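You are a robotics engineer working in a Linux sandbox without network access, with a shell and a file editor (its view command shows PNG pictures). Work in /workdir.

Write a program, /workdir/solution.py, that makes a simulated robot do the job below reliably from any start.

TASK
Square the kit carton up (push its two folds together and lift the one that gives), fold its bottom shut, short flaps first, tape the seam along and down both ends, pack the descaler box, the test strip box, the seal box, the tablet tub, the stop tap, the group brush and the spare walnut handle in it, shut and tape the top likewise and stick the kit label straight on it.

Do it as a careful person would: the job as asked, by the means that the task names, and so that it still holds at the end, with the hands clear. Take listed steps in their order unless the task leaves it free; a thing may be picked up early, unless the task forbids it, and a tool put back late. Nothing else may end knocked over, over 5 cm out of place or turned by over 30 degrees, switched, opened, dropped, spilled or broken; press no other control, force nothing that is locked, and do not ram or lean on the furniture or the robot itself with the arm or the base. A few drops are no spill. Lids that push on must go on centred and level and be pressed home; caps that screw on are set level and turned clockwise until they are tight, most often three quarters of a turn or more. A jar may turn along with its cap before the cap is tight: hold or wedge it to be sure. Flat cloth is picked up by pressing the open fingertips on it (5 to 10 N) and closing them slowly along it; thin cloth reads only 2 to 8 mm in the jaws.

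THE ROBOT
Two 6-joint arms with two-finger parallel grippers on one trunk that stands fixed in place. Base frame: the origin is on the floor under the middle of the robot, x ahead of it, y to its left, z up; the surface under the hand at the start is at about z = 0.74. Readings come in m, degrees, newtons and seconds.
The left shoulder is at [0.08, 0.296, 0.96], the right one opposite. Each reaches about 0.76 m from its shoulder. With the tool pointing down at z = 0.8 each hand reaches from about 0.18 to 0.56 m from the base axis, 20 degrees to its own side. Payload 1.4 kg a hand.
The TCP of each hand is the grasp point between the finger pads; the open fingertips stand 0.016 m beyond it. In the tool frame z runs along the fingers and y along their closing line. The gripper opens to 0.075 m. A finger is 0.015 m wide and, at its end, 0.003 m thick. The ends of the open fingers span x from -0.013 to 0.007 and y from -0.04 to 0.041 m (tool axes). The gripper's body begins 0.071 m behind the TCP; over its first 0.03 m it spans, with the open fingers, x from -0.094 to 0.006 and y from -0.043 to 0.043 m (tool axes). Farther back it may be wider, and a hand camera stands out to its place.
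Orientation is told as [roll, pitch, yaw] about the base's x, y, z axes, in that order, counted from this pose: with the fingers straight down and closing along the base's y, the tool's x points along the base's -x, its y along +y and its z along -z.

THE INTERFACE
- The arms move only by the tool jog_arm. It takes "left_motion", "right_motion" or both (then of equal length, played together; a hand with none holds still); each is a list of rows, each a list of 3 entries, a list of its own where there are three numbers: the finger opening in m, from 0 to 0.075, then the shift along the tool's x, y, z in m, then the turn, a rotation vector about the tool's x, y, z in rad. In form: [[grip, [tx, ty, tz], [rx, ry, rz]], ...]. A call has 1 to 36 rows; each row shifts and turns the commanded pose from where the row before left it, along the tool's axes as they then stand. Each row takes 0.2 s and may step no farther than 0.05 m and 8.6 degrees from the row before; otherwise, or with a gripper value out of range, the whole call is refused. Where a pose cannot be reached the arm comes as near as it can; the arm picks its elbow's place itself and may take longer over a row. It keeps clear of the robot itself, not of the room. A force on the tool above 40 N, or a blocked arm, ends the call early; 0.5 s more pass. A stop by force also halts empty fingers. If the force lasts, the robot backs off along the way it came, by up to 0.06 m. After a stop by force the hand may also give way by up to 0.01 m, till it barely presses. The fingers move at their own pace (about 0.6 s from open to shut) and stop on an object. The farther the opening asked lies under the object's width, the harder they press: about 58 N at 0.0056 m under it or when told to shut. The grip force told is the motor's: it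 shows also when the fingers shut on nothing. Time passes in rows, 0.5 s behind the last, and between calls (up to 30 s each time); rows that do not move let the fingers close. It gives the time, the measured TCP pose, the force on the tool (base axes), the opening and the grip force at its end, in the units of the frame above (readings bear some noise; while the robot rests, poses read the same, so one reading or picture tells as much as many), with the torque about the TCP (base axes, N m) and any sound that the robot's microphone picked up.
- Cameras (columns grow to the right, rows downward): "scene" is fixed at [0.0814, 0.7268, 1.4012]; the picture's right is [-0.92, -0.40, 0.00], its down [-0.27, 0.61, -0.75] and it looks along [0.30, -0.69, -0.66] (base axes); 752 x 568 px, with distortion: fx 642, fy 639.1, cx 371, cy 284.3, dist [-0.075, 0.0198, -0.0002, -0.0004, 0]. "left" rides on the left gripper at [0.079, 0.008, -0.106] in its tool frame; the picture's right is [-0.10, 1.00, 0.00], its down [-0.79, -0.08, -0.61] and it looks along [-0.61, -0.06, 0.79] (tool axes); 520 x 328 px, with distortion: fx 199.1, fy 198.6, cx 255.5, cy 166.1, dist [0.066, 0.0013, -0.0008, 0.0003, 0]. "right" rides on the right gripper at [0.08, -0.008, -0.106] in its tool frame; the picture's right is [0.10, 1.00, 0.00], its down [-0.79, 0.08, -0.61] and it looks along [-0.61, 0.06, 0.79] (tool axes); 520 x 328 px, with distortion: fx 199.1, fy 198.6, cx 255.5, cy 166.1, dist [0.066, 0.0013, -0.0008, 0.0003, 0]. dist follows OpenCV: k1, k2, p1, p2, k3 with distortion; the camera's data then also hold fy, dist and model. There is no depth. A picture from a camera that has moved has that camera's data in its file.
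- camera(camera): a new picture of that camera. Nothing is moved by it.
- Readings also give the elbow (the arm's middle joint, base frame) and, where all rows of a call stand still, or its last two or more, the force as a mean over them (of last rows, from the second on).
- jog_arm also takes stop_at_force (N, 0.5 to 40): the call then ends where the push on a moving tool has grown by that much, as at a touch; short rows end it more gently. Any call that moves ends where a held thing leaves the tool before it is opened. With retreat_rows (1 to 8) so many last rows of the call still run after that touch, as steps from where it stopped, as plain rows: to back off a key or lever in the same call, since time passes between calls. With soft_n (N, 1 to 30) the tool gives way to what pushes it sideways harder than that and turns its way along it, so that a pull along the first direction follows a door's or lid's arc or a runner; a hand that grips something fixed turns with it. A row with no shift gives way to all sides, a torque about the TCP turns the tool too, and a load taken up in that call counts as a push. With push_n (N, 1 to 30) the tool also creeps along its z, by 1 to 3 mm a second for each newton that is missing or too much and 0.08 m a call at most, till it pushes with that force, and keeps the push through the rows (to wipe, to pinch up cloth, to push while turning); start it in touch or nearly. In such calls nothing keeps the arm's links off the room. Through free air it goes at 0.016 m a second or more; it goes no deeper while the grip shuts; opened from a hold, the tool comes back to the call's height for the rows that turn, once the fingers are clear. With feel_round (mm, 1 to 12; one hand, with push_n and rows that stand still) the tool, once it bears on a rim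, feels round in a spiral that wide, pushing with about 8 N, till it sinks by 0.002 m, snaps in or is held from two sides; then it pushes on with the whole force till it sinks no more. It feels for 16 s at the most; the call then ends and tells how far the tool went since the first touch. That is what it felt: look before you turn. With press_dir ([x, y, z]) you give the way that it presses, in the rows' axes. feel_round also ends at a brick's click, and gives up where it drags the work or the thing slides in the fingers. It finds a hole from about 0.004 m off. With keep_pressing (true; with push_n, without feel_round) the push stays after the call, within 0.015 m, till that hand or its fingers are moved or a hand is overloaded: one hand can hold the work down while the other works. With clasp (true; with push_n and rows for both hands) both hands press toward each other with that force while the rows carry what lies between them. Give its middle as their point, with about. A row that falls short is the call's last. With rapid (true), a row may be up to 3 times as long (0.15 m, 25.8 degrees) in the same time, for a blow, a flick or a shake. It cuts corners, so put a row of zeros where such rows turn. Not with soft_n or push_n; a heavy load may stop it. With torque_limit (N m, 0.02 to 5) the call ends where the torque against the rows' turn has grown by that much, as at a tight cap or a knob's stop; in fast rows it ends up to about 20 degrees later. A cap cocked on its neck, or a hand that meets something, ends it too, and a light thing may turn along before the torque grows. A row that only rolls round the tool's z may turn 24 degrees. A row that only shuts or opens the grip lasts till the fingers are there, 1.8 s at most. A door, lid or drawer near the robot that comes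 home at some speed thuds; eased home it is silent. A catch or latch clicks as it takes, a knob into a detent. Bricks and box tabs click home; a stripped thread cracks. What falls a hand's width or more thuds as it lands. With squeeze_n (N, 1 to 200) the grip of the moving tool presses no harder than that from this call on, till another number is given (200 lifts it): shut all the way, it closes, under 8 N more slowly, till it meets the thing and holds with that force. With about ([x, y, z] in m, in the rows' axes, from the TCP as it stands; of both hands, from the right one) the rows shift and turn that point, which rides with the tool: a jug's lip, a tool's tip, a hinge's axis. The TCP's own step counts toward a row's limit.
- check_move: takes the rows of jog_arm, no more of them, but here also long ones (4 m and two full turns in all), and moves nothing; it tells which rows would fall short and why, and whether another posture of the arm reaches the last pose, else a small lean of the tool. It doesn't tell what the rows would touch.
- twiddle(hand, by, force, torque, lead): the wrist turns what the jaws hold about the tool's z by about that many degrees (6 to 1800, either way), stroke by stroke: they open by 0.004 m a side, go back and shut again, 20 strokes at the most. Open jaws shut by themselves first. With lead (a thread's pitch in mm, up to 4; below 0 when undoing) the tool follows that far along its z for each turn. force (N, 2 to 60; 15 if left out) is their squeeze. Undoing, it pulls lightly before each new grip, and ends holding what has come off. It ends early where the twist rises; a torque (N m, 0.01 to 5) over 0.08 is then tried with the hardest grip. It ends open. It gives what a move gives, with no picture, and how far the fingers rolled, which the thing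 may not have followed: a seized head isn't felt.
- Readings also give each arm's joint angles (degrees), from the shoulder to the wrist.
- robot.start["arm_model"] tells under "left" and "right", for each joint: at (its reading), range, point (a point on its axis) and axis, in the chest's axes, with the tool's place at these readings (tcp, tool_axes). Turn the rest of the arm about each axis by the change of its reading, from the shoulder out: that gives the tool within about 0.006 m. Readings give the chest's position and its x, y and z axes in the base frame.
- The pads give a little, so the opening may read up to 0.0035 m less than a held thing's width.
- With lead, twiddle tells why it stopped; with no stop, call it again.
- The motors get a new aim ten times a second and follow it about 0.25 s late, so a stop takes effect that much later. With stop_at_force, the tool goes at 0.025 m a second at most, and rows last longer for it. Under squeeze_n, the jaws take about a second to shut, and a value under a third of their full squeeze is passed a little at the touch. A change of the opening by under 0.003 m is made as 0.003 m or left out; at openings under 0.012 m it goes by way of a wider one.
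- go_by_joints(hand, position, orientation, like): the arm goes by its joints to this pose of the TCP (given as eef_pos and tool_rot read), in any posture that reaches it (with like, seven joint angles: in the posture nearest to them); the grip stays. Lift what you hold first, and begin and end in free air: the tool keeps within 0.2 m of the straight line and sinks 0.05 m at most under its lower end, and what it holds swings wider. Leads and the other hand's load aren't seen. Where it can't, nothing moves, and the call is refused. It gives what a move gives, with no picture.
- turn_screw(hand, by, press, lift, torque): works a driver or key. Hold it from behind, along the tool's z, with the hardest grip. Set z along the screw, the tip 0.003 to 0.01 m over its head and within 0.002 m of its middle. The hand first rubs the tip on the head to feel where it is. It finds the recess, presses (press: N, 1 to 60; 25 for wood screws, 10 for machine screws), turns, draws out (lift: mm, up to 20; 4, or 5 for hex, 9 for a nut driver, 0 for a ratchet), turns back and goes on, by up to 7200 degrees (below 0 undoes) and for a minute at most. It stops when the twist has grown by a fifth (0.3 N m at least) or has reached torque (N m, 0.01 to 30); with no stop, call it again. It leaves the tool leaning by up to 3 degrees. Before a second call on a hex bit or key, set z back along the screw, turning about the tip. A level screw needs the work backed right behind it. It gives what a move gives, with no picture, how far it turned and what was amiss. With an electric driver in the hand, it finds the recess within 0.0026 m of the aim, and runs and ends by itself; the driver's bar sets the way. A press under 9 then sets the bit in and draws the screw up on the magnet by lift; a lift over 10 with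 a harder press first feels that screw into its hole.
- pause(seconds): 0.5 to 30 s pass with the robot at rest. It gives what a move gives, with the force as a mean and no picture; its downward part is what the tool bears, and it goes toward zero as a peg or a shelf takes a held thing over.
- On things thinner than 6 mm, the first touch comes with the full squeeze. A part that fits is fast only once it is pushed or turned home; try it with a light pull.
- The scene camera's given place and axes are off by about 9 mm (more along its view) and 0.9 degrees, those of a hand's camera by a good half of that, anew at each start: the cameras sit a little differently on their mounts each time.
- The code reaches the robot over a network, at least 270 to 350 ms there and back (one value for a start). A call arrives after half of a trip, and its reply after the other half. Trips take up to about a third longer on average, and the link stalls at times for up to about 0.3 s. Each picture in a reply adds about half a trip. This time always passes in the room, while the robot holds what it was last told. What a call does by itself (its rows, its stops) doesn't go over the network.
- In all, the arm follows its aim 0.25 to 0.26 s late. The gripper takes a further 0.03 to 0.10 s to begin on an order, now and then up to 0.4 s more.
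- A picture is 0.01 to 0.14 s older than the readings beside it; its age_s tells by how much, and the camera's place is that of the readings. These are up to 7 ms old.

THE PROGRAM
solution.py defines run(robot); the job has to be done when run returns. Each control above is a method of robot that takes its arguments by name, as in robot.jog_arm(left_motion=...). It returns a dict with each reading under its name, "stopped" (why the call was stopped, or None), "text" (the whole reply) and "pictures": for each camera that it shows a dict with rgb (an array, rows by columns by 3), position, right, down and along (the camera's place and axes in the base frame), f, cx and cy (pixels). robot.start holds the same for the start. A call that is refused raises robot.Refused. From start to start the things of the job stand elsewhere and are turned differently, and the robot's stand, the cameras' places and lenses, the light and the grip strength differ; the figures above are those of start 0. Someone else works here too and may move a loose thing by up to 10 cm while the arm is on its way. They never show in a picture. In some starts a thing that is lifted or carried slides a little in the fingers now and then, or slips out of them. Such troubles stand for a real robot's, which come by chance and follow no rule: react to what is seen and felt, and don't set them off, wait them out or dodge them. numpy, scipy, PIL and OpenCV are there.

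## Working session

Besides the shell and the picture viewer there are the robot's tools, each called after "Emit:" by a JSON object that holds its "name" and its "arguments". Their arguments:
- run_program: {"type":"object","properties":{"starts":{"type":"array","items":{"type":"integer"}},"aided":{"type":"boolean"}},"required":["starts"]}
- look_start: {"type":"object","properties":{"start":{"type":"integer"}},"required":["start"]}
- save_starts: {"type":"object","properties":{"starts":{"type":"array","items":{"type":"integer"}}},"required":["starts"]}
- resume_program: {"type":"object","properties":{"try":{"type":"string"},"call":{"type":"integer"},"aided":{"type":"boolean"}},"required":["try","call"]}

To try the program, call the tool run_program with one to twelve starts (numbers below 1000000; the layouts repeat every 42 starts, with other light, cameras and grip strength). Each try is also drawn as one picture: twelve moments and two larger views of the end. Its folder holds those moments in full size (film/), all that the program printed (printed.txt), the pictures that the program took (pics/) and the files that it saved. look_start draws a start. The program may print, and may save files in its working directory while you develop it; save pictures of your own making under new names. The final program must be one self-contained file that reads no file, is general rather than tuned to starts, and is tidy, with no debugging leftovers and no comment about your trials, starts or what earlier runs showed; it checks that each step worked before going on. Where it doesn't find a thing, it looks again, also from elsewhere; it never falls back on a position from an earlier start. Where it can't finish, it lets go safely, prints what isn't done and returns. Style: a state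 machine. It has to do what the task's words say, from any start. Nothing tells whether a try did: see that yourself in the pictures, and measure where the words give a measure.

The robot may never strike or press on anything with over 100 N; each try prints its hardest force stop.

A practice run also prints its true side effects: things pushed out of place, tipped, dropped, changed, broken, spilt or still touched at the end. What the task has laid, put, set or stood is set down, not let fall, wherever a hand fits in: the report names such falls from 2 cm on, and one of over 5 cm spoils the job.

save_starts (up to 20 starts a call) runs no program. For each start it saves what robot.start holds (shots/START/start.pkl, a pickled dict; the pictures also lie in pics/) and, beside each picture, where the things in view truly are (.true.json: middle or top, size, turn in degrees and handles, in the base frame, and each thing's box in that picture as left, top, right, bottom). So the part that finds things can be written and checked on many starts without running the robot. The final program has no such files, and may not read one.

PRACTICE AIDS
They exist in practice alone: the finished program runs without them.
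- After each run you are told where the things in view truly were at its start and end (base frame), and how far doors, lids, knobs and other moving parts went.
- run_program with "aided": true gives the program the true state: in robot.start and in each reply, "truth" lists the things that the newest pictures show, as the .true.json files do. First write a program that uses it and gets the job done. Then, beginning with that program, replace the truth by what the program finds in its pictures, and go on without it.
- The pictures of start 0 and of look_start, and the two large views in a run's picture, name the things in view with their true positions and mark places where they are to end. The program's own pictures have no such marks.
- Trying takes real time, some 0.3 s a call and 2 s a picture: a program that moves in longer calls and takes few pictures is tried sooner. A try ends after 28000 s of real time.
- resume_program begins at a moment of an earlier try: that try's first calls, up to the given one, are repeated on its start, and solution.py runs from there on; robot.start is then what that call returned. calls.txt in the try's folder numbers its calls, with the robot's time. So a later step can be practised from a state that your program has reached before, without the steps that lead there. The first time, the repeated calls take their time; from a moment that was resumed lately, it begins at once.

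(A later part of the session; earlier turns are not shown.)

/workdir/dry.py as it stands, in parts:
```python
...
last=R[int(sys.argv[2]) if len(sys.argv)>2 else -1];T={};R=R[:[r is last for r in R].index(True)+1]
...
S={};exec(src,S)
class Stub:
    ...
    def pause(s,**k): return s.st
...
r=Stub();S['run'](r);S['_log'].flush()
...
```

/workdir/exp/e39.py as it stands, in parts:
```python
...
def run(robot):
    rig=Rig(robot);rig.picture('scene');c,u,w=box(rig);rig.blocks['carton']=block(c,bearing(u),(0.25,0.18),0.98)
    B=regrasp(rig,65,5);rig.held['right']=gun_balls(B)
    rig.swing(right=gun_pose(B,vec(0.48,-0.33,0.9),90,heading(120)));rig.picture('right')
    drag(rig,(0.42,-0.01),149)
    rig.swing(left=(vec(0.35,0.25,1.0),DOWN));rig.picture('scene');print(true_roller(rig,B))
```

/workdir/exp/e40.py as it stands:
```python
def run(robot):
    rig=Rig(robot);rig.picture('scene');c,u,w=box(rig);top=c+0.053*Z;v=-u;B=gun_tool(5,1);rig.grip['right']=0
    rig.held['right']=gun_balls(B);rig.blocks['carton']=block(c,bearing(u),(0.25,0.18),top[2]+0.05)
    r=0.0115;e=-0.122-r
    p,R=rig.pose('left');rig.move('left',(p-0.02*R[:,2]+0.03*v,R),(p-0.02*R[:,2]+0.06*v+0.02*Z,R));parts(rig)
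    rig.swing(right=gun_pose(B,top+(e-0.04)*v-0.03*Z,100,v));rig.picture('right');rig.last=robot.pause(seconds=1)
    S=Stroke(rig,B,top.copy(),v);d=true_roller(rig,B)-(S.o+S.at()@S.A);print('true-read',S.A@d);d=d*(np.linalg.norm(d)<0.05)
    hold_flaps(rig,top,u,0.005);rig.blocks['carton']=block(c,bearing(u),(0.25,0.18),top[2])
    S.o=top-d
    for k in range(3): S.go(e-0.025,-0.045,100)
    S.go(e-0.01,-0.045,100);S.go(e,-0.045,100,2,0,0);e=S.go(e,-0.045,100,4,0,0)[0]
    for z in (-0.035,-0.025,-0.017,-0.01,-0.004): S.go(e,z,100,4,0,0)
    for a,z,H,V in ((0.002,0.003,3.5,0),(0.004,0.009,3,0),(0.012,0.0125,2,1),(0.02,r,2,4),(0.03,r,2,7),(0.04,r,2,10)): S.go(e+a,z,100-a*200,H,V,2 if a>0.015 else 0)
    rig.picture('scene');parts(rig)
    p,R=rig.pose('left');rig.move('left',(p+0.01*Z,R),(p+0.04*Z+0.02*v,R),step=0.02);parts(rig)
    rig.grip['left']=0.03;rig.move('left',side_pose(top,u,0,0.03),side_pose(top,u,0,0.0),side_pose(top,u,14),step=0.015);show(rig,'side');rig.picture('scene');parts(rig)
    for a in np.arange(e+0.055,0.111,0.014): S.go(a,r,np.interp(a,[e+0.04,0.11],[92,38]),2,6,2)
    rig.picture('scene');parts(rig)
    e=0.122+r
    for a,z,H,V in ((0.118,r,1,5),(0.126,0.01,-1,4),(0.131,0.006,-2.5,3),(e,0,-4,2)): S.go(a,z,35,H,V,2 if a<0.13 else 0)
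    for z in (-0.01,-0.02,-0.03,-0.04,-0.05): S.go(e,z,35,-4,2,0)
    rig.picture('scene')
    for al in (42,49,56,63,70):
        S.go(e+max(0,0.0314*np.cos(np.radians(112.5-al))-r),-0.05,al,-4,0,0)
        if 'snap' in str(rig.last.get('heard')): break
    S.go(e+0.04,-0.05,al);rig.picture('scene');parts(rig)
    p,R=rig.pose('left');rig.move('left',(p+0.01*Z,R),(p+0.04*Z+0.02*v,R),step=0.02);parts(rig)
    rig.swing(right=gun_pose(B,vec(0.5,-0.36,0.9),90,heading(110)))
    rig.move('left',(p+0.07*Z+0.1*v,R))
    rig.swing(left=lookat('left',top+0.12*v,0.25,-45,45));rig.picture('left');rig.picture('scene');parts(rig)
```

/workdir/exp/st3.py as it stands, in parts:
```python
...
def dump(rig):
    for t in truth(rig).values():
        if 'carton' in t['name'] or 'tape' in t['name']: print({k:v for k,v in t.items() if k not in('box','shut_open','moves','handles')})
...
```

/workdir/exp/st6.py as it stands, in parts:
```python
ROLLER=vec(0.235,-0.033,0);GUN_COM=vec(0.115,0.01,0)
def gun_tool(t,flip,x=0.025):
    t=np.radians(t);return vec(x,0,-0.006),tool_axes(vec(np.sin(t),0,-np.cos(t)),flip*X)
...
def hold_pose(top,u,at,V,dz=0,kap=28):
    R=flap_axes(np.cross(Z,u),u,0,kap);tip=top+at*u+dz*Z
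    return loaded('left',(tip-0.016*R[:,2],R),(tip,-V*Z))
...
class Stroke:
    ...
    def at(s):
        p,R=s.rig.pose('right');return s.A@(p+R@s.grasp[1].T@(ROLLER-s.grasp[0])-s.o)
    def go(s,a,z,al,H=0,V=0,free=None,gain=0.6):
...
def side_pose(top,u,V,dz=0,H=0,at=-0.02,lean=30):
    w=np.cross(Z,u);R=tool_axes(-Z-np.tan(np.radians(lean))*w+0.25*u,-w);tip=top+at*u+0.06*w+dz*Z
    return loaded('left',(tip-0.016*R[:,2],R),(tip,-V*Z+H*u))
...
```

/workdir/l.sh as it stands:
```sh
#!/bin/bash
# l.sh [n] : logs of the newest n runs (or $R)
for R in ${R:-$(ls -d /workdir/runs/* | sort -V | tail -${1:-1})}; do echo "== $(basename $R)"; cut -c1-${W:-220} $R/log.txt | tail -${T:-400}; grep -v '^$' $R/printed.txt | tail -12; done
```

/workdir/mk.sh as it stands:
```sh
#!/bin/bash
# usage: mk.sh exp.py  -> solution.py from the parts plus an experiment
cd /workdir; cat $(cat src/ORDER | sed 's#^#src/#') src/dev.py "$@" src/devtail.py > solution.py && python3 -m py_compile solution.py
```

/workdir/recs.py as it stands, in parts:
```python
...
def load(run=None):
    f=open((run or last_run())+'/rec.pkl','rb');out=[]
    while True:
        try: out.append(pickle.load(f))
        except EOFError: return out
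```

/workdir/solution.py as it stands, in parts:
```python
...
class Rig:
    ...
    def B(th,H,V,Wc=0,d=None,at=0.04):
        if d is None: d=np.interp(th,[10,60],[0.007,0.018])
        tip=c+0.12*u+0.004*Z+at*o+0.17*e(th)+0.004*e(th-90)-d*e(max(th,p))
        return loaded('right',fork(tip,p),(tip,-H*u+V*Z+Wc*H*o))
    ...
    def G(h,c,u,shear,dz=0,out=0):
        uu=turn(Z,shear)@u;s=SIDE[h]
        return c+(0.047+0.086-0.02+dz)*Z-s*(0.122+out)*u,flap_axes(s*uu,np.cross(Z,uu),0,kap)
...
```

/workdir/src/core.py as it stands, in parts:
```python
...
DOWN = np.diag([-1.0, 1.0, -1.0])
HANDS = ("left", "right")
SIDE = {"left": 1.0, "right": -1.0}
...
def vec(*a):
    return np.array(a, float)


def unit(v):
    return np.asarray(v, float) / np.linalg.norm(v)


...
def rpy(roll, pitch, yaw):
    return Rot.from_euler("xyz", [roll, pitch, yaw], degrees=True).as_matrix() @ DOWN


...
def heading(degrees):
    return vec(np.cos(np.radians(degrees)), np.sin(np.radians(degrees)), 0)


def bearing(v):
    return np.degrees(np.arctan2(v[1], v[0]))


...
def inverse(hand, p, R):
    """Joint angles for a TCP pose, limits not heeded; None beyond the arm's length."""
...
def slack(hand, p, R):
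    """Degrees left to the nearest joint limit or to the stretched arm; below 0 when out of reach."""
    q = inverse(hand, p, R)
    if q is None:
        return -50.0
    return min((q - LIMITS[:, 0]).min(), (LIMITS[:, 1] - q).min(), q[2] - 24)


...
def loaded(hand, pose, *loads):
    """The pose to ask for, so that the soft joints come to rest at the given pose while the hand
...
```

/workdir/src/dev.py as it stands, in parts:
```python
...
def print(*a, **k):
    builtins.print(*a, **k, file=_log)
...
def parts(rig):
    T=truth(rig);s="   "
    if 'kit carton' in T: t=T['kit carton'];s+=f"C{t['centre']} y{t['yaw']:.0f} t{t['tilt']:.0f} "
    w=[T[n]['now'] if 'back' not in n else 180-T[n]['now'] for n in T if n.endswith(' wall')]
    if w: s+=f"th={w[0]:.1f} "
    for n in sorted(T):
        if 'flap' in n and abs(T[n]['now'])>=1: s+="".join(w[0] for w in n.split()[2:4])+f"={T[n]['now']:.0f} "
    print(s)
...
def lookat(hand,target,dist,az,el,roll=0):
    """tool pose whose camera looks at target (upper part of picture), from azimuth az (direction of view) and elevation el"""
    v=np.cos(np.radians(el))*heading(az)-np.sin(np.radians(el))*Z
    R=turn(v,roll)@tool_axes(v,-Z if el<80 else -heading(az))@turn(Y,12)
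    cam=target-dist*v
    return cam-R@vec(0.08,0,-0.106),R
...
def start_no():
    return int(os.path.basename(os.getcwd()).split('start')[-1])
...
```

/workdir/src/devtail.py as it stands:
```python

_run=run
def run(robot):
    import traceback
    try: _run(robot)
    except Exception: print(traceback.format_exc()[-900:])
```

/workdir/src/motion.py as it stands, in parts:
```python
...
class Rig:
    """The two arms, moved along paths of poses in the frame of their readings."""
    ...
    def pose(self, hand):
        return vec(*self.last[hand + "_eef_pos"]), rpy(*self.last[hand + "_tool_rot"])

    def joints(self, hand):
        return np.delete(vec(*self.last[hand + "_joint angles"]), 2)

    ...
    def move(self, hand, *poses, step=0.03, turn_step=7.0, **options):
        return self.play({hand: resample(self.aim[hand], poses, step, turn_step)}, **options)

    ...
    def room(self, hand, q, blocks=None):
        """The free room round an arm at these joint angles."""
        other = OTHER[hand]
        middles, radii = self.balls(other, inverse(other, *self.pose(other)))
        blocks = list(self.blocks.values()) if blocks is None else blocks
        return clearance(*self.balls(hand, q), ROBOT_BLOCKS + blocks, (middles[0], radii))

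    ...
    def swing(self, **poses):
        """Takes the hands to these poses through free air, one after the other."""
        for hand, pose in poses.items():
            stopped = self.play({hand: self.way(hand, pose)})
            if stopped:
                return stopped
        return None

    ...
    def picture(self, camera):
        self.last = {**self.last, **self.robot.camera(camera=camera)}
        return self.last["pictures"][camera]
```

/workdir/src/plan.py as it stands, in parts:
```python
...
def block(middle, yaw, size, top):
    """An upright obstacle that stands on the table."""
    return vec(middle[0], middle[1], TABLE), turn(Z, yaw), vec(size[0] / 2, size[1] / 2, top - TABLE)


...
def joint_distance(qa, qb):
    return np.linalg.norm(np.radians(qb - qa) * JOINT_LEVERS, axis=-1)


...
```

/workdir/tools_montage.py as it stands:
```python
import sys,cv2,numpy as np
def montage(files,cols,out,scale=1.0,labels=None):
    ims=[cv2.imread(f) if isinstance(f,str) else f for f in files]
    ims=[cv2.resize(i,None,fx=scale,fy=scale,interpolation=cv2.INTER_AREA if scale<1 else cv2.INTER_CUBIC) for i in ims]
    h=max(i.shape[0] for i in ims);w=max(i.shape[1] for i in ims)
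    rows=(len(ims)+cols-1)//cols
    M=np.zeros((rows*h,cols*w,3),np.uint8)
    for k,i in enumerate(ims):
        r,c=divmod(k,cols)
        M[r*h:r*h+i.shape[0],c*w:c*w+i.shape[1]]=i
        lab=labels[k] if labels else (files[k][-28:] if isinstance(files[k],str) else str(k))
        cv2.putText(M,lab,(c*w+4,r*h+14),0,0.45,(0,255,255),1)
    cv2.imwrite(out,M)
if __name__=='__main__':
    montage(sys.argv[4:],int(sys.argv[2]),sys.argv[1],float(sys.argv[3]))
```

View /workdir/tmp/a.png

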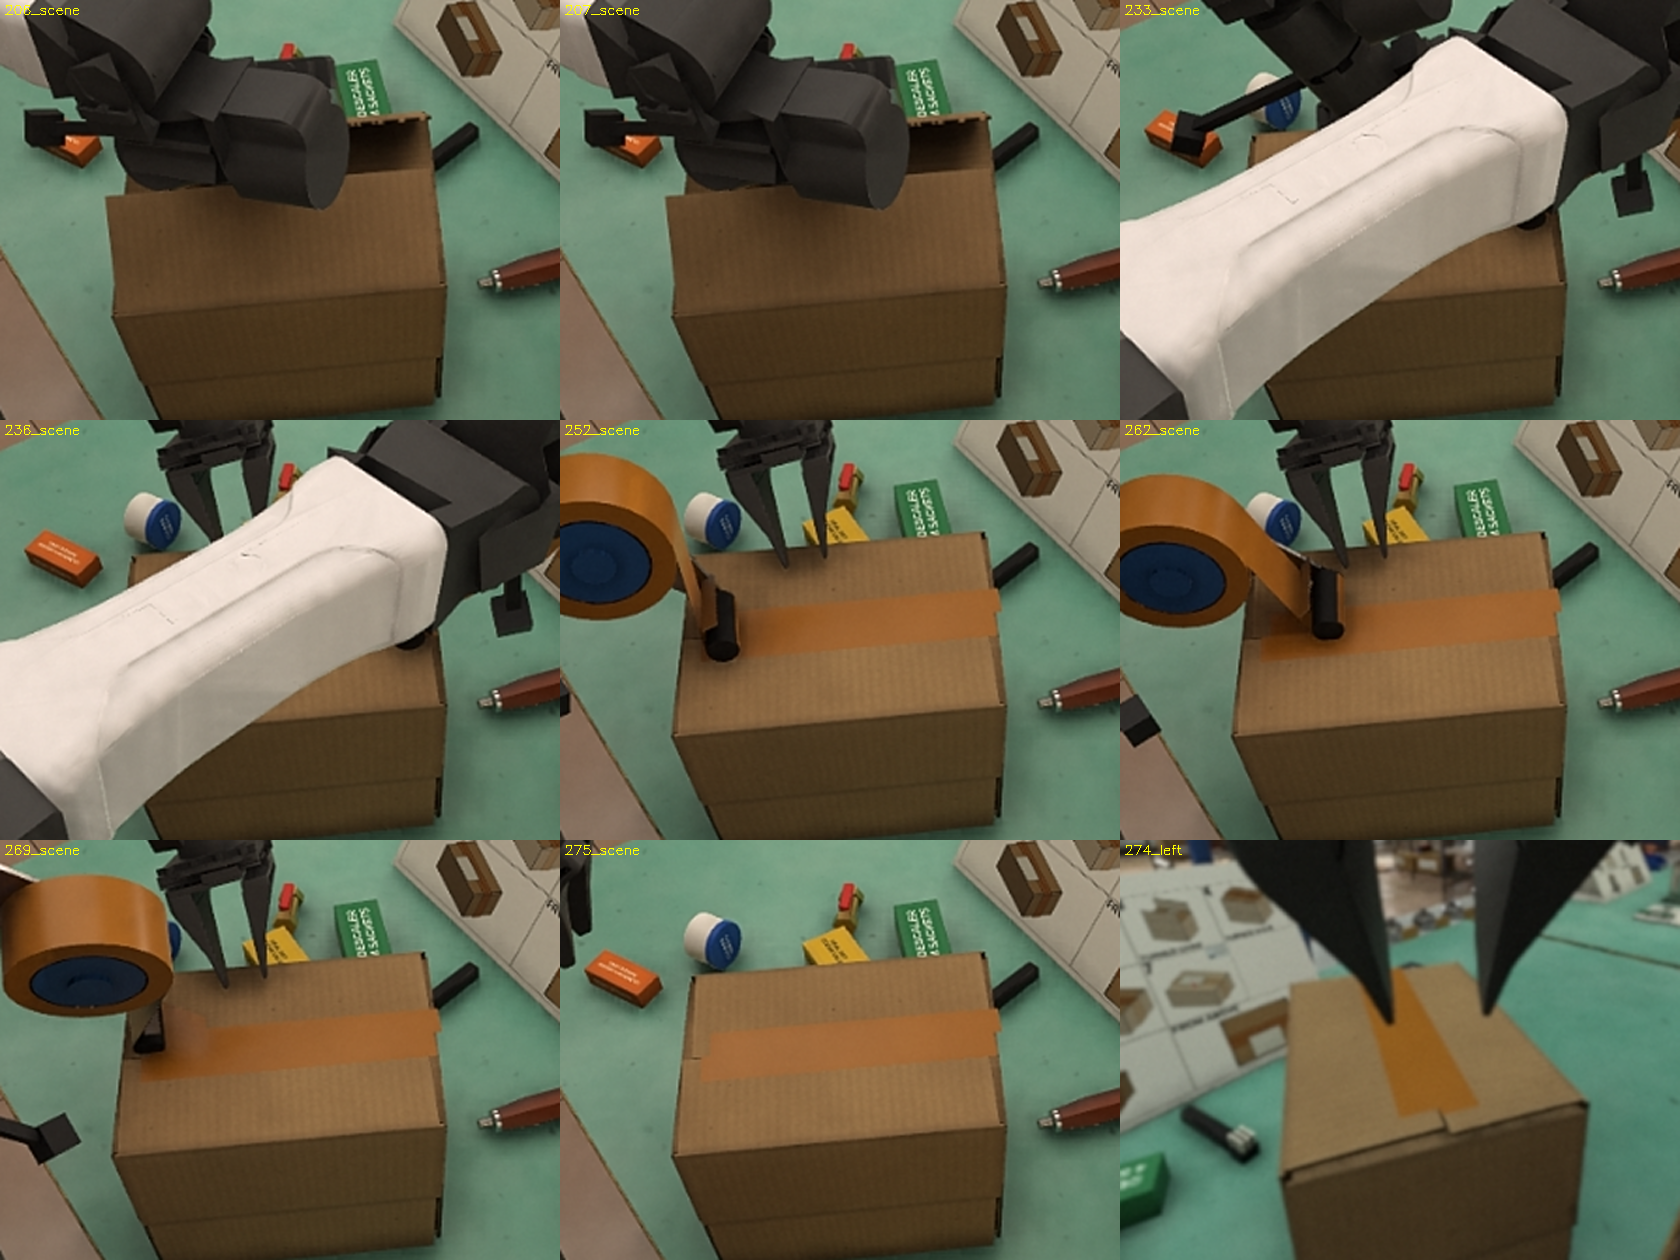

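```bash
cd /workdir; cat > tmp/h.py <<'E'
import pickle,sys
f=open(sys.argv[1]+'/rec.pkl','rb')
while True:
    try: r=pickle.load(f)
    except EOFError: break
    if r.get('heard'): print(r['time_s'],r['heard'],end='; ')
E
python3 tmp/h.py runs/066_start14
python3 - <<'E'
s=open('/workdir/exp/e40.py').read()
a=s.index("    for k in range(3): S.go");b=s.index("    rig.picture('scene');parts(rig)\n    p,R=rig.pose('left');rig.move('left',(p+0.01*Z,R),(p+0.04*Z")
s=s[:a]+'''    for k in range(2): S.go(e-0.025,-0.055,106)
    S.go(e-0.005,-0.055,106);S.go(e,-0.055,106,3,0,0)
    hp=lambda H:loaded('left',hold_pose(top,u,0.005,0),(top,-16*Z+H*u))
    rig.move('left',hp(4));e=S.go(e,-0.055,106,7,0,0)[0]
    for z in (-0.045,-0.035,-0.025,-0.015,-0.006): S.go(e,z,106,7,0,0)
    for a,z,H,V in ((0.001,0.001,6.5,0),(0.004,0.007,5.5,2),(0.010,0.011,4,4),(0.018,r,2,6),(0.03,r,2,8),(0.04,r,2,10)): S.go(e+a,z,106-a*300,H,V,2 if a>0.015 else 0)
    rig.move('left',hp(0))
'''+s[b:]
a=s.index("    for a in np.arange(e+0.055");b=s.index("    S.go(e+0.04,-0.05,al)")
s=s[:a]+'''    for a in np.arange(e+0.055,0.105,0.018): at=S.go(a,r,np.interp(a,[e+0.04,0.1],[92,42]),2,7,2)
    rig.picture('scene');parts(rig);z0=at[2]
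    for k in range(14):
        a+=0.005;at=S.go(a,z0,42,2,6,2)
        if at[2]<z0-0.008: break
    e=at[0];z=at[2];S.off[0]=0
    rig.move('left',side_pose(top,u,16,H=-3))
    while z>z0-0.065:
        z-=0.01;S.go(e,z,40,-7,2,0)
    rig.picture('scene')
    for al in (48,56,63,70):
        S.go(e+max(0,0.0314*np.cos(np.radians(112.5-al))-r),z,al,-6,0,0)
        if 'snap' in str(rig.last.get('heard')): break
    rig.move('left',side_pose(top,u,16))
'''+s[b:].replace("-0.05,al","z,al")
s+="    rig.swing(left=(vec(0.35,0.25,1.0),DOWN));rig.picture('scene')\n"
open('/workdir/exp/e41.py','w').write(s)
E
./mk.sh exp/st1.py exp/st3.py exp/st4.py exp/st5.py exp/st6.py exp/e41.py; python3 dry.py runs/065_start14 -2 2>&1 | tail -30
```

```text
340.8 rip; 343.7 rip; 355.8 rip; 359.0 rip; 360.5 rip; 363.6 rip; 365.1 rip; 368.3 rip; 369.9 rip; 372.8 rip; 374.3 rip; 380.9 rip; 383.6 rip; 406.3 snap; 46 calls
```

Emit:
{"name": "resume_program", "arguments": {"try": "runs/065_start14", "call": 162, "aided": true}}

```text
start 14: the program ran to its end; ended at 418 s after 70 calls; force stops 0; side effects: wk gun is still touched; picture: runs/067_start14/film.png
truly, at the start (base frame, m): kit carton middle [0.415, -0.025, 0.742], turned -90.0 degrees; descaler box middle [0.626, 0.173, 0.757], turned 66.0 degrees; kit carton inside top [0.37, -0.025, 0.828], turned -90.0 degrees; test strip box middle [0.344, 0.323, 0.751], turned -66.0 degrees; seal box middle [0.538, 0.19, 0.753], turned -97.0 degrees; tablet tub middle [0.43, 0.33, 0.759], turned 130.0 degrees; stop tap middle [0.59, 0.268, 0.758], turned 49.0 degrees; group brush middle [0.644, 0.07, 0.755], turned -170.0 degrees; spare walnut handle middle [0.637, -0.099, 0.754], turned 162.0 degrees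; kit label middle [0.645, -0.25, 0.815], turned -90.0 degrees; kit carton back bottom flap middle [0.321, -0.195, 0.752], turned to 0.0 degrees (shut 90.0, open 0.0); kit carton front bottom flap middle [0.321, -0.025, 0.742], turned to 0.0 degrees (shut 90.0, open 0.0); kit carton left bottom flap middle [0.325, 0.01, 0.749], turned to 0.0 degrees (shut 90.0, open 0.0); kit carton right bottom flap middle [0.325, -0.23, 0.745], turned to -0.0 degrees (shut 90.0, open 0.0); kit carton back wall middle [0.415, -0.195, 0.752], turned to 178.0 degrees (shut 90.0, open 0.0); kit carton left wall middle [0.415, 0.01, 0.749], turned to 2.0 degrees (shut 90.0, open 0.0)
truly, at the end (base frame, m): kit carton middle [0.388, -0.099, 0.876], turned -25.0 degrees; descaler box middle [0.626, 0.173, 0.757], turned 66.0 degrees; kit carton inside top [0.425, -0.021, 0.921], turned -25.0 degrees; test strip box middle [0.344, 0.323, 0.751], turned -66.0 degrees; seal box middle [0.54, 0.21, 0.753], turned -94.0 degrees; tablet tub middle [0.442, 0.302, 0.766], turned -177.0 degrees; stop tap middle [0.59, 0.268, 0.758], turned 49.0 degrees; group brush middle [0.644, 0.07, 0.755], turned -170.0 degrees; spare walnut handle middle [0.637, -0.099, 0.754], turned 162.0 degrees; kit label middle [0.645, -0.25, 0.815], turned -90.0 degrees; blue tape gun middle [0.548, -0.402, 1.065], turned 5.0 degrees; kit carton left bottom flap middle [0.356, 0.01, 0.92], turned to 94.5 degrees (shut 90.0, open 0.0); kit carton left wall middle [0.318, 0.03, 0.876], turned to 87.8 degrees (shut 90.0, open 0.0); kit carton back wall middle [0.468, 0.055, 0.876], turned to 92.2 degrees (shut 90.0, open 0.0); kit carton back bottom flap middle [0.449, 0.016, 0.927], turned to 90.4 degrees (shut 90.0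, open 0.0); kit carton left top flap middle [0.318, 0.03, 0.787], turned to 0.8 degrees (shut 90.0, open 0.0)
truly, parts that move: kit carton back bottom flap turns from 90 (shut) to 0 (open) degrees: 0 at the start, 0 to 90.4 on the way, 90.4 at the end; kit carton front bottom flap turns from 90 (shut) to 0 (open) degrees: 0 at the start, 0 to 90 on the way, 89.9 at the end; kit carton left bottom flap turns from 90 (shut) to 0 (open) degrees: 0 at the start, 0 to 94.6 on the way, 94.5 at the end; kit carton right bottom flap turns from 90 (shut) to 0 (open) degrees: -0 at the start, -0 to 96.3 on the way, 96.2 at the end; kit carton back wall turns from 90 (shut) to 0 (open) degrees: 178 at the start, 92.2 to 178 on the way, 92.2 at the end; kit carton left wall turns from 90 (shut) to 0 (open) degrees: 2 at the start, 2 to 87.8 on the way, 87.8 at the end; kit carton right wall turns from 90 (shut) to 0 (open) degrees: 87.7 at the start, 87.7 to 87.7 on the way, 87.7 at the end; kit carton left top flap turns from 90 (shut) to 0 (open) degrees: 0.8 at the start, 0.8 to 0.8 on the way, 0.8 at the end
```

```bash
cd /workdir; ./l.sh;python3 tmp/h.py runs/067_start14; python3 crop.py a 3 1.2 0.42 -0.02 0.9 0.22 '2[3-9][0-9]_scene' '2[0-9][0-9]_left' '2[0-9][0-9]_right'
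```

```text
== 067_start14
   C[0.375, -0.096, 0.876] y-29 t90 th=87.7 bb=46 fb=51 lb=95 rb=96 
true-read [-0.006 -0.005 -0.006]
322.4 hold | l [ 0.415 -0.022  0.949] off[ 32 -31  63] 15d F[-3  3 16] g59 
   C[0.375, -0.095, 0.876] y-29 t90 th=87.7 bb=90 fb=90 lb=95 rb=96 
  want -158,-55 a106 H0 V0 at [-177   -1  -31] a100 off [ 11   0 -14]   0.375 -0.095 0.876
  want -158,-55 a106 H0 V0 at [-165    3  -58] a101 off [ 15  -2 -13]   0.375 -0.095 0.876
  want -138,-55 a106 H0 V0 at [-143   -1  -54] a101 off [ 17  -1 -13]   0.375 -0.095 0.876
  want -134,-55 a106 H3 V0 at [-129    3  -53] a102 off [  9  -3 -14]   0.375 -0.095 0.876
  want -134,-55 a106 H7 V0 at [-126    4  -53] a104 off [  4  -5 -15]  rip 0.375 -0.095 0.876
  want -126,-45 a106 H7 V0 at [-125    4  -51] a104 off [  2  -8 -12]   0.375 -0.095 0.876
  want -126,-35 a106 H7 V0 at [-125    3  -36] a104 off [  1 -10 -11]  rip 0.375 -0.095 0.876
  want -126,-25 a106 H7 V0 at [-125    1  -24] a104 off [  1 -10 -12]   0.375 -0.095 0.876
  want -126,-15 a106 H7 V0 at [-125    0  -16] a104 off [  0 -11 -11]  rip 0.375 -0.095 0.876
  want -126,-6 a106 H7 V0 at [-125    0   -6] a104 off [  0 -10 -12]   0.375 -0.095 0.876
  want -125,1 a106 H6 V0 at [-125   -1   -5] a103 off [  0 -10  -8]   0.375 -0.095 0.876
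  want -122,7 a105 H6 V2 at [-126    1   -2] a102 off [  0 -10  -3]   0.375 -0.095 0.876
  want -116,11 a103 H4 V4 at [-92   3  11] a103 off [  0 -12  -3]  rip 0.375 -0.095 0.876
  want -108,12 a101 H2 V6 at [-85   5  10] a101 off [-14 -14  -1]  rip 0.375 -0.095 0.876
  want -96,12 a97 H2 V8 at [-84   3  10] a98 off [-21 -16  -1]   0.375 -0.095 0.876
  want -86,12 a94 H2 V10 at [-84   3   9] a95 off [-22 -18   0]   0.375 -0.095 0.876
   C[0.375, -0.095, 0.876] y-29 t90 th=87.7 bb=90 bt=2 fb=90 lb=95 rb=96 
   C[0.375, -0.095, 0.876] y-29 t90 th=87.7 bb=90 bt=2 fb=90 lb=95 rb=96 
353.9 side | l [0.429 0.048 0.944] off[  7 -29  62] 13d F[-2  2 15] g29 | r [ 0.539 -0.073  1.149] off[-7  1 44] 7d F[ 2 -1  6] g22 
   C[0.375, -0.096, 0.876] y-29 t90 th=87.7 bb=90 fb=90 lb=95 rb=96 
  want -71,12 a88 H2 V7 at [-77  -5  12] a87 off [-18 -15   0]   0.375 -0.096 0.876
  want -53,12 a83 H2 V7 at [-67  -8  14] a80 off [ -9 -10   0]  rip 0.375 -0.096 0.876
  want -35,12 a78 H2 V7 at [-48  -7  15] a74 off [-1 -5  0]  rip 0.375 -0.096 0.876
  want -17,12 a73 H2 V7 at [-28  -5  17] a68 off [ 6 -2  0]   0.375 -0.096 0.876
  want 1,12 a69 H2 V7 at [-5 -5 17] a63 off [9 1 0]  rip 0.375 -0.096 0.876
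  want 19,12 a64 H2 V7 at [15 -3 16] a58 off [12  2  0]  rip 0.375 -0.096 0.876
  want 37,12 a59 H2 V7 at [36 -2 14] a53 off [13  4  0]  rip 0.375 -0.096 0.876
  want 55,12 a54 H2 V7 at [55  0 12] a49 off [13  3  0]  rip 0.375 -0.096 0.876
  want 73,12 a49 H2 V7 at [75  0  9] a44 off [12  3  0]  rip 0.375 -0.096 0.876
  want 91,12 a44 H2 V7 at [92  1  6] a39 off [11  3  0]  rip 0.375 -0.096 0.876
   C[0.375, -0.096, 0.876] y-29 t90 th=87.7 bb=90 fb=90 lb=95 rb=96 
  want 96,6 a42 H2 V6 at [95 -2  6] a36 off [12  4  0]   0.375 -0.096 0.876
  want 101,6 a42 H2 V6 at [102  -1   5] a36 off [12  4  0]   0.374 -0.096 0.876
  want 106,6 a42 H2 V6 at [106  -1   5] a36 off [12  5  0]  rip 0.374 -0.096 0.876
  want 111,6 a42 H2 V6 at [111  -1   5] a36 off [12  6  0]   0.374 -0.096 0.876
  want 116,6 a42 H2 V6 at [117  -1   4] a36 off [11  6  0]   0.374 -0.096 0.876
  want 121,6 a42 H2 V6 at [122   0   4] a36 off [11  6  0]   0.374 -0.096 0.876
  want 126,6 a42 H2 V6 at [127   0   3] a36 off [10  6  0]  rip 0.374 -0.096 0.876
  want 131,6 a42 H2 V6 at [132  -1   3] a36 off [10  7  0]   0.374 -0.096 0.876
  want 136,6 a42 H2 V6 at [138  -1   3] a36 off [9 7 0]   0.374 -0.096 0.876
  want 141,6 a42 H2 V6 at [143  -1   2] a36 off [9 8 0]   0.374 -0.096 0.876
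  want 146,6 a42 H2 V6 at [161  10 -34] a40 off [0 2 0]   0.374 -0.096 0.876
  want 161,-44 a40 H-7 V2 at [140   5 -65] a33 off [ 0 -1 13]   0.388 -0.099 0.876
  want 161,-54 a40 H-7 V2 at [140   4 -65] a33 off [ 0 -3 20]   0.388 -0.099 0.876
  want 161,-64 a40 H-7 V2 at [140   3 -67] a33 off [ 0 -5 22]   0.388 -0.099 0.876
  want 163,-64 a48 H-6 V0 at [142  -2 -59] a40 off [ 0 -3 19]   0.388 -0.099 0.876
  want 167,-64 a56 H-6 V0 at [143  -5 -55] a48 off [ 0  0 14]   0.388 -0.099 0.876
  want 170,-64 a63 H-6 V0 at [145  -5 -54] a55 off [0 3 8]  snap 0.388 -0.099 0.876
  want 201,-64 a63 H0 V0 at [179   8 -75] a57 off [13 -2 14]   0.388 -0.099 0.876
   C[0.388, -0.099, 0.876] y-25 t90 th=87.8 bb=90 fb=90 lb=94 rb=96 
   C[0.388, -0.099, 0.876] y-25 t90 th=87.8 bb=90 fb=90 lb=94 
   C[0.388, -0.099, 0.876] y-25 t90 th=87.8 bb=90 fb=90 lb=94 
330.9 rip; 333.4 rip; 335.7 rip; 340.4 rip; 341.7 rip; 358.0 rip; 359.7 rip; 363.1 rip; 364.8 rip; 366.5 rip; 368.0 rip; 369.5 rip; 371.0 rip; 374.9 rip; 379.4 rip; 394.4 snap; 
```

View /workdir/tmp/a.png

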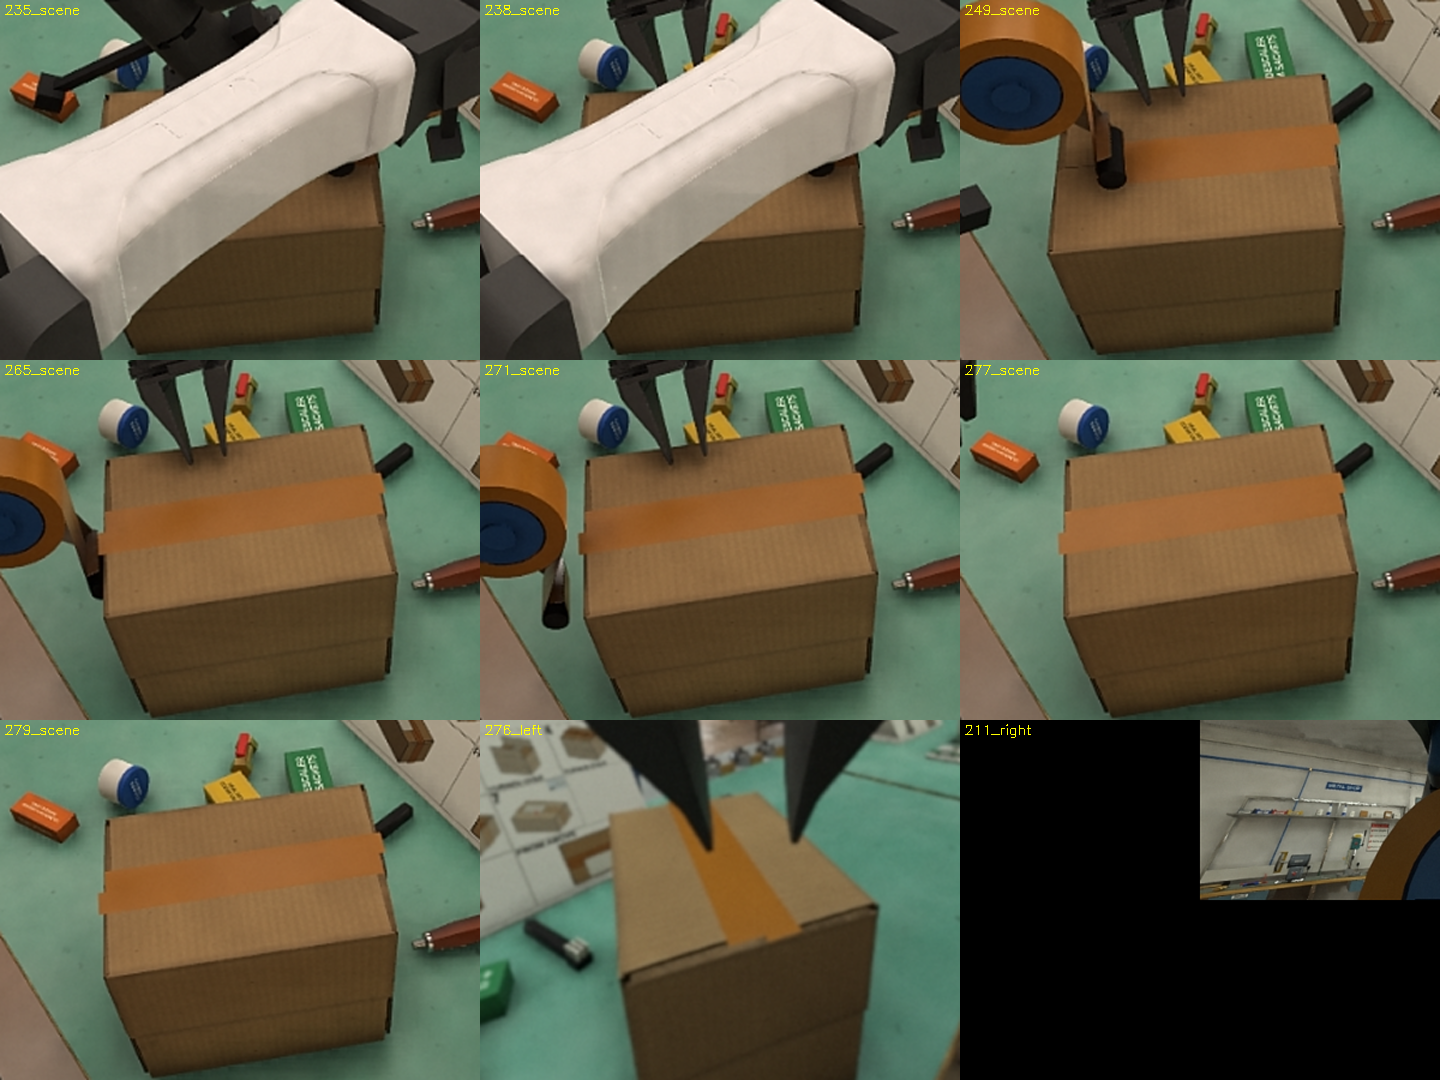

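```bash
cd /workdir
cat > tmp/g2.py <<'E'
import pickle,sys
exec(open('src/core.py').read());exec(open('exp/st6.py').read().split('def flat_gun')[0])
np.set_printoptions(suppress=True,linewidth=200,precision=1)
f=open(sys.argv[1]+'/rec.pkl','rb');B=gun_tool(5,1);k=0
while True:
    try: r=pickle.load(f)
    except EOFError: break
    k+=1;T={t['name']:t for t in r['truth']}
    if 'blue tape gun' not in T or 'kit carton' not in T: continue
    g=T['blue tape gun'];t=T['kit carton'];u=heading(t['yaw']);v=-u;top=vec(*t['centre'])+0.087*np.cross(Z,u)+0.053*Z;A=np.array([v,np.cross(Z,v),Z])
    p=vec(*r['right_eef_pos']);G=rpy(*r['right_tool_rot'])@B[1].T
    rd=p+G@(ROLLER-B[0]);hp=vec(*g['handles'][0]);a=unit(G@vec(0.0937,0.0177,0));b=unit(vec(*g['centre'])-hp)
    G2=Rot.from_rotvec(np.cross(a,b)).as_matrix()@G;tr=hp+G2@ROLLER
    al=lambda G:np.degrees(np.arctan2(-G[2,0],-G[:,0]@v))
    print(r['time_s'],'read',A@(rd-top)*1000,f'{al(G):.0f}','true',A@(tr-top)*1000,f'{al(G2):.0f}','d',A@(tr-rd)*1000,'dh',A@(hp-(p-G@B[0]))*1000,r.get('heard') or '')
E
python3 tmp/g2.py runs/067_start14 | awk 'NR%2==0 || (NR>44 && NR<56)'
```

```text
313.1 read [-194.2    1.4   -5.1] 94 true [-200.    -4.1  -10.7] 96 d [-5.8 -5.4 -5.6] dh [-13.5  -7.8  -7.3] 
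322.4 read [-194.7    1.9   -4.4] 94 true [-200.5   -3.1   -9.7] 96 d [-5.8 -5.  -5.2] dh [-13.8  -7.7  -7. ] 
325.2 read [-162.9   11.1  -51.9] 101 true [-172.3    7.   -57. ] 103 d [-9.4 -4.1 -5.1] dh [-16.8  -5.8  -7.9] 
328.1 read [-127.3   10.4  -47.3] 102 true [-140.1    7.3  -53. ] 103 d [-12.8  -3.1  -5.7] dh [-18.1  -5.4  -7.7] 
330.9 read [-123.6   11.4  -47.4] 104 true [-138.3    8.6  -51.3] 105 d [-14.7  -2.7  -3.8] dh [-19.9  -4.7  -6.1] rip
333.4 read [-123.1   10.8  -30.1] 104 true [-138.4   10.9  -35.1] 105 d [-15.3   0.1  -5. ] dh [-19.5  -4.5  -7. ] rip
335.7 read [-122.6    7.5  -10.2] 104 true [-140.     6.6  -16.1] 104 d [-17.4  -0.9  -5.9] dh [-20.2  -4.5  -7.2] rip
338.0 read [-123.3    6.5    1.2] 103 true [-138.7    4.2   -5.7] 105 d [-15.4  -2.3  -6.9] dh [-20.3  -4.   -9. ] 
340.4 read [-90.3   9.6  17. ] 103 true [-101.4    6.5   12.7] 105 d [-11.   -3.1  -4.3] dh [-16.9  -5.9  -6.8] rip
343.0 read [-82.1   9.9  15.5] 98 true [-89.9   8.3  12.6] 100 d [-7.8 -1.6 -2.9] dh [-15.4  -6.5  -5.7] 
345.7 read [-81.6   9.3  15.1] 95 true [-90.    5.9  12. ] 97 d [-8.4 -3.5 -3.1] dh [-14.3  -6.   -4.7] 
353.9 read [-81.1   8.2  14.9] 95 true [-89.5   5.   12. ] 97 d [-8.4 -3.2 -2.9] dh [-14.3  -5.7  -4.5] 
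358.0 read [-64.4  -1.8  19.8] 80 true [-73.4  -2.6  12.1] 81 d [-9.  -0.8 -7.7] dh [-12.8  -7.2  -7.9] rip
361.4 read [-25.4   0.2  22.7] 68 true [-40.4  -0.1  11.7] 67 d [-15.   -0.2 -11. ] dh [-11.4  -7.6 -12. ] 
364.8 read [17.6  2.7 21.7] 58 true [-2.2 -0.2 11.4] 55 d [-19.8  -2.9 -10.3] dh [ -9.5  -8.3 -15.1] rip
368.0 read [58.   5.2 17.7] 48 true [33.8 -0.7 11. ] 44 d [-24.1  -5.9  -6.7] dh [ -9.   -8.4 -17.5] rip
371.0 read [94.8  5.3 12.3] 39 true [69.1 -5.4 11.3] 33 d [-25.7 -10.7  -1.1] dh [ -8.5  -9.8 -18.9] rip
373.8 read [103.6   3.1  11.2] 36 true [ 78.2 -10.   11.3] 30 d [-25.4 -13.1   0.1] dh [ -8.  -10.1 -20. ] 
376.0 read [112.8   3.1  10.6] 36 true [88.5 -9.9 10.9] 30 d [-24.3 -13.1   0.2] dh [ -7.1 -10.2 -19.8] 
378.3 read [124.1   3.6   9.6] 36 true [97.7 -8.7 11.7] 29 d [-26.4 -12.2   2.1] dh [ -7.5  -9.9 -20. ] 
380.5 read [133.5   3.1   8.9] 36 true [106.2 -11.4  11.5] 29 d [-27.3 -14.5   2.5] dh [ -8.3 -10.1 -19.9] 
382.7 read [144.3   2.7   8.2] 36 true [118.3 -13.1  10.8] 29 d [-26.  -15.8   2.5] dh [ -7.1  -9.7 -20. ] 
383.9 read [162.9  13.5 -27.7] 40 true [140.3   1.2 -31.5] 34 d [-22.6 -12.3  -3.8] dh [ -5.8  -7.8 -20.8] 
384.9 read [165.7  20.2 -38.7] 41 true [141.    9.3 -42.2] 35 d [-24.7 -10.9  -3.5] dh [ -6.5  -8.4 -21.2] 
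387.1 read [150.3   1.7 -59.3] 33 true [133.7 -13.7 -62.9] 28 d [-16.6 -15.4  -3.5] dh [ -3.4  -9.4 -19.6] 
388.2 read [149.7   1.2 -59.3] 33 true [134.1 -14.1 -63.8] 28 d [-15.6 -15.3  -4.5] dh [ -2.8  -9.2 -20.1] 
389.3 read [149.7  -0.2 -61.5] 33 true [134.1 -16.4 -65.8] 28 d [-15.6 -16.2  -4.4] dh [ -3.1  -9.3 -19.7] 
391.6 read [150.9  -5.4 -52.7] 40 true [132.4 -16.9 -59.9] 36 d [-18.5 -11.5  -7.2] dh [ -4.6  -8.8 -20.5] 
393.1 read [151.7  -7.8 -48.6] 48 true [133.3 -16.4 -58. ] 44 d [-18.4  -8.5  -9.3] dh [ -5.   -8.9 -19.1] 
394.4 read [153.6  -8.5 -47.6] 55 true [135.3 -14.4 -58.9] 51 d [-18.3  -5.8 -11.3] dh [ -5.8  -8.7 -18.2] snap
395.5 read [153.1  -8.6 -47.6] 55 true [135.3 -14.3 -58.9] 51 d [-17.8  -5.8 -11.3] dh [ -5.6  -8.6 -18.1] 
397.6 read [189.4   2.1 -68.9] 57 true [162.7   1.4 -79.9] 52 d [-26.7  -0.7 -11. ] dh [-10.9  -7.8 -19.5] 
400.6 read [189.4   2.4 -69.4] 57 true [162.7   1.5 -79.9] 52 d [-26.7  -0.9 -10.5] dh [-11.3  -7.8 -18.9] 
407.9 read [-232.7  274.9   -1.2] 84 true [-259.2  246.3   -5.7] 81 d [-26.4 -28.6  -4.5] dh [-12.   -7.8  -8. ] 
413.4 read [-232.8  275.2   -0.8] 84 true [-259.1  246.4   -5.7] 81 d [-26.3 -28.8  -4.9] dh [-12.3  -7.9  -8.3] 
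```

```bash
cd /workdir; python3 -c "import cv2;print(cv2.__version__,hasattr(cv2,'SIFT_create'))"; cat start0/pics/000_left.json; cat camlib.py | head -60; cat > exp/e42.py <<'E'
def run(robot):
    rig=Rig(robot);rng=np.random.default_rng(start_no());rig.blocks['all']=block(vec(0.6,0,0),0,(0.8,1.4),0.83);rig.blocks['card']=block(vec(0.85,0,0),0,(0.36,0.8),1.05)
    park={h:(vec(0.22,0.42*SIDE[h],1.02),DOWN) for h in HANDS};D=[]
    def shot(c):
        p=rig.picture(c);D.append(dict(cam=c,q=None if c=='scene' else rig.joints(c),read={k:v for k,v in rig.last.items() if k not in('pictures','text')},**p))
    rig.swing(**park);shot('scene')
    for h in HANDS:
        P=[]
        while len(P)<26:
            t=vec(rng.uniform(0.45,0.85),rng.uniform(-0.25,0.25),rng.uniform(0.74,0.95));c=vec(rng.uniform(0.15,0.55),SIDE[h]*rng.uniform(-0.15,0.5),rng.uniform(0.92,1.25))
            d=t-c;n=np.linalg.norm(d)
            pose=lookat(h,t,n,bearing(d),np.degrees(np.arcsin(-d[2]/n)),rng.uniform(-100,100))
            if slack(h,*pose)>6 and rig.room(h,inverse(h,*pose))[0]>0.04: P.append(pose)
        while P:
            k=int(np.argmin([joint_distance(rig.joints(h),inverse(h,*p)) for p in P]))
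            try: rig.swing(**{h:P.pop(k)})
            except Trouble: continue
            robot.pause(seconds=0.5);shot(h)
        rig.swing(**{h:park[h]})
    pickle.dump(D,open('cal.pkl','wb'))
E
./mk.sh exp/e42.py
```

```text
4.12.0 True
{"position": [0.2942, 0.2324, 1.0637], "right": [0.0981, 0.9951, -0.0091], "down": [0.7842, -0.0717, 0.6164], "along": [0.6127, -0.0675, -0.7874], "f": 199.1, "cx": 255.5, "cy": 166.1, "fy": 198.6, "dist": [0.066, 0.0013, -0.0008, 0.0003, 0], "model": "radial", "age_s": 0.018}import json,cv2,numpy as np
def cam(f): return json.load(open(f))
def Kd(c): return np.array([[c['f'],0,c['cx']],[0,c['fy'],c['cy']],[0,0,1]]),np.array(c['dist'],float)
def ray(c,uv):
    x=cv2.undistortPoints(np.array([[uv]],float),*Kd(c))[0,0]
    return np.array(c['position']),np.array([c['right'],c['down'],c['along']]).T@np.r_[x,1]
def proj(c,P):
    X=(np.atleast_2d(P)-c['position'])@np.array([c['right'],c['down'],c['along']]).T
    return cv2.projectPoints(X,np.zeros(3),np.zeros(3),*Kd(c))[0][:,0]
def onz(c,uv,z):
    o,d=ray(c,uv);return o+d*(z-o[2])/d[2]
```

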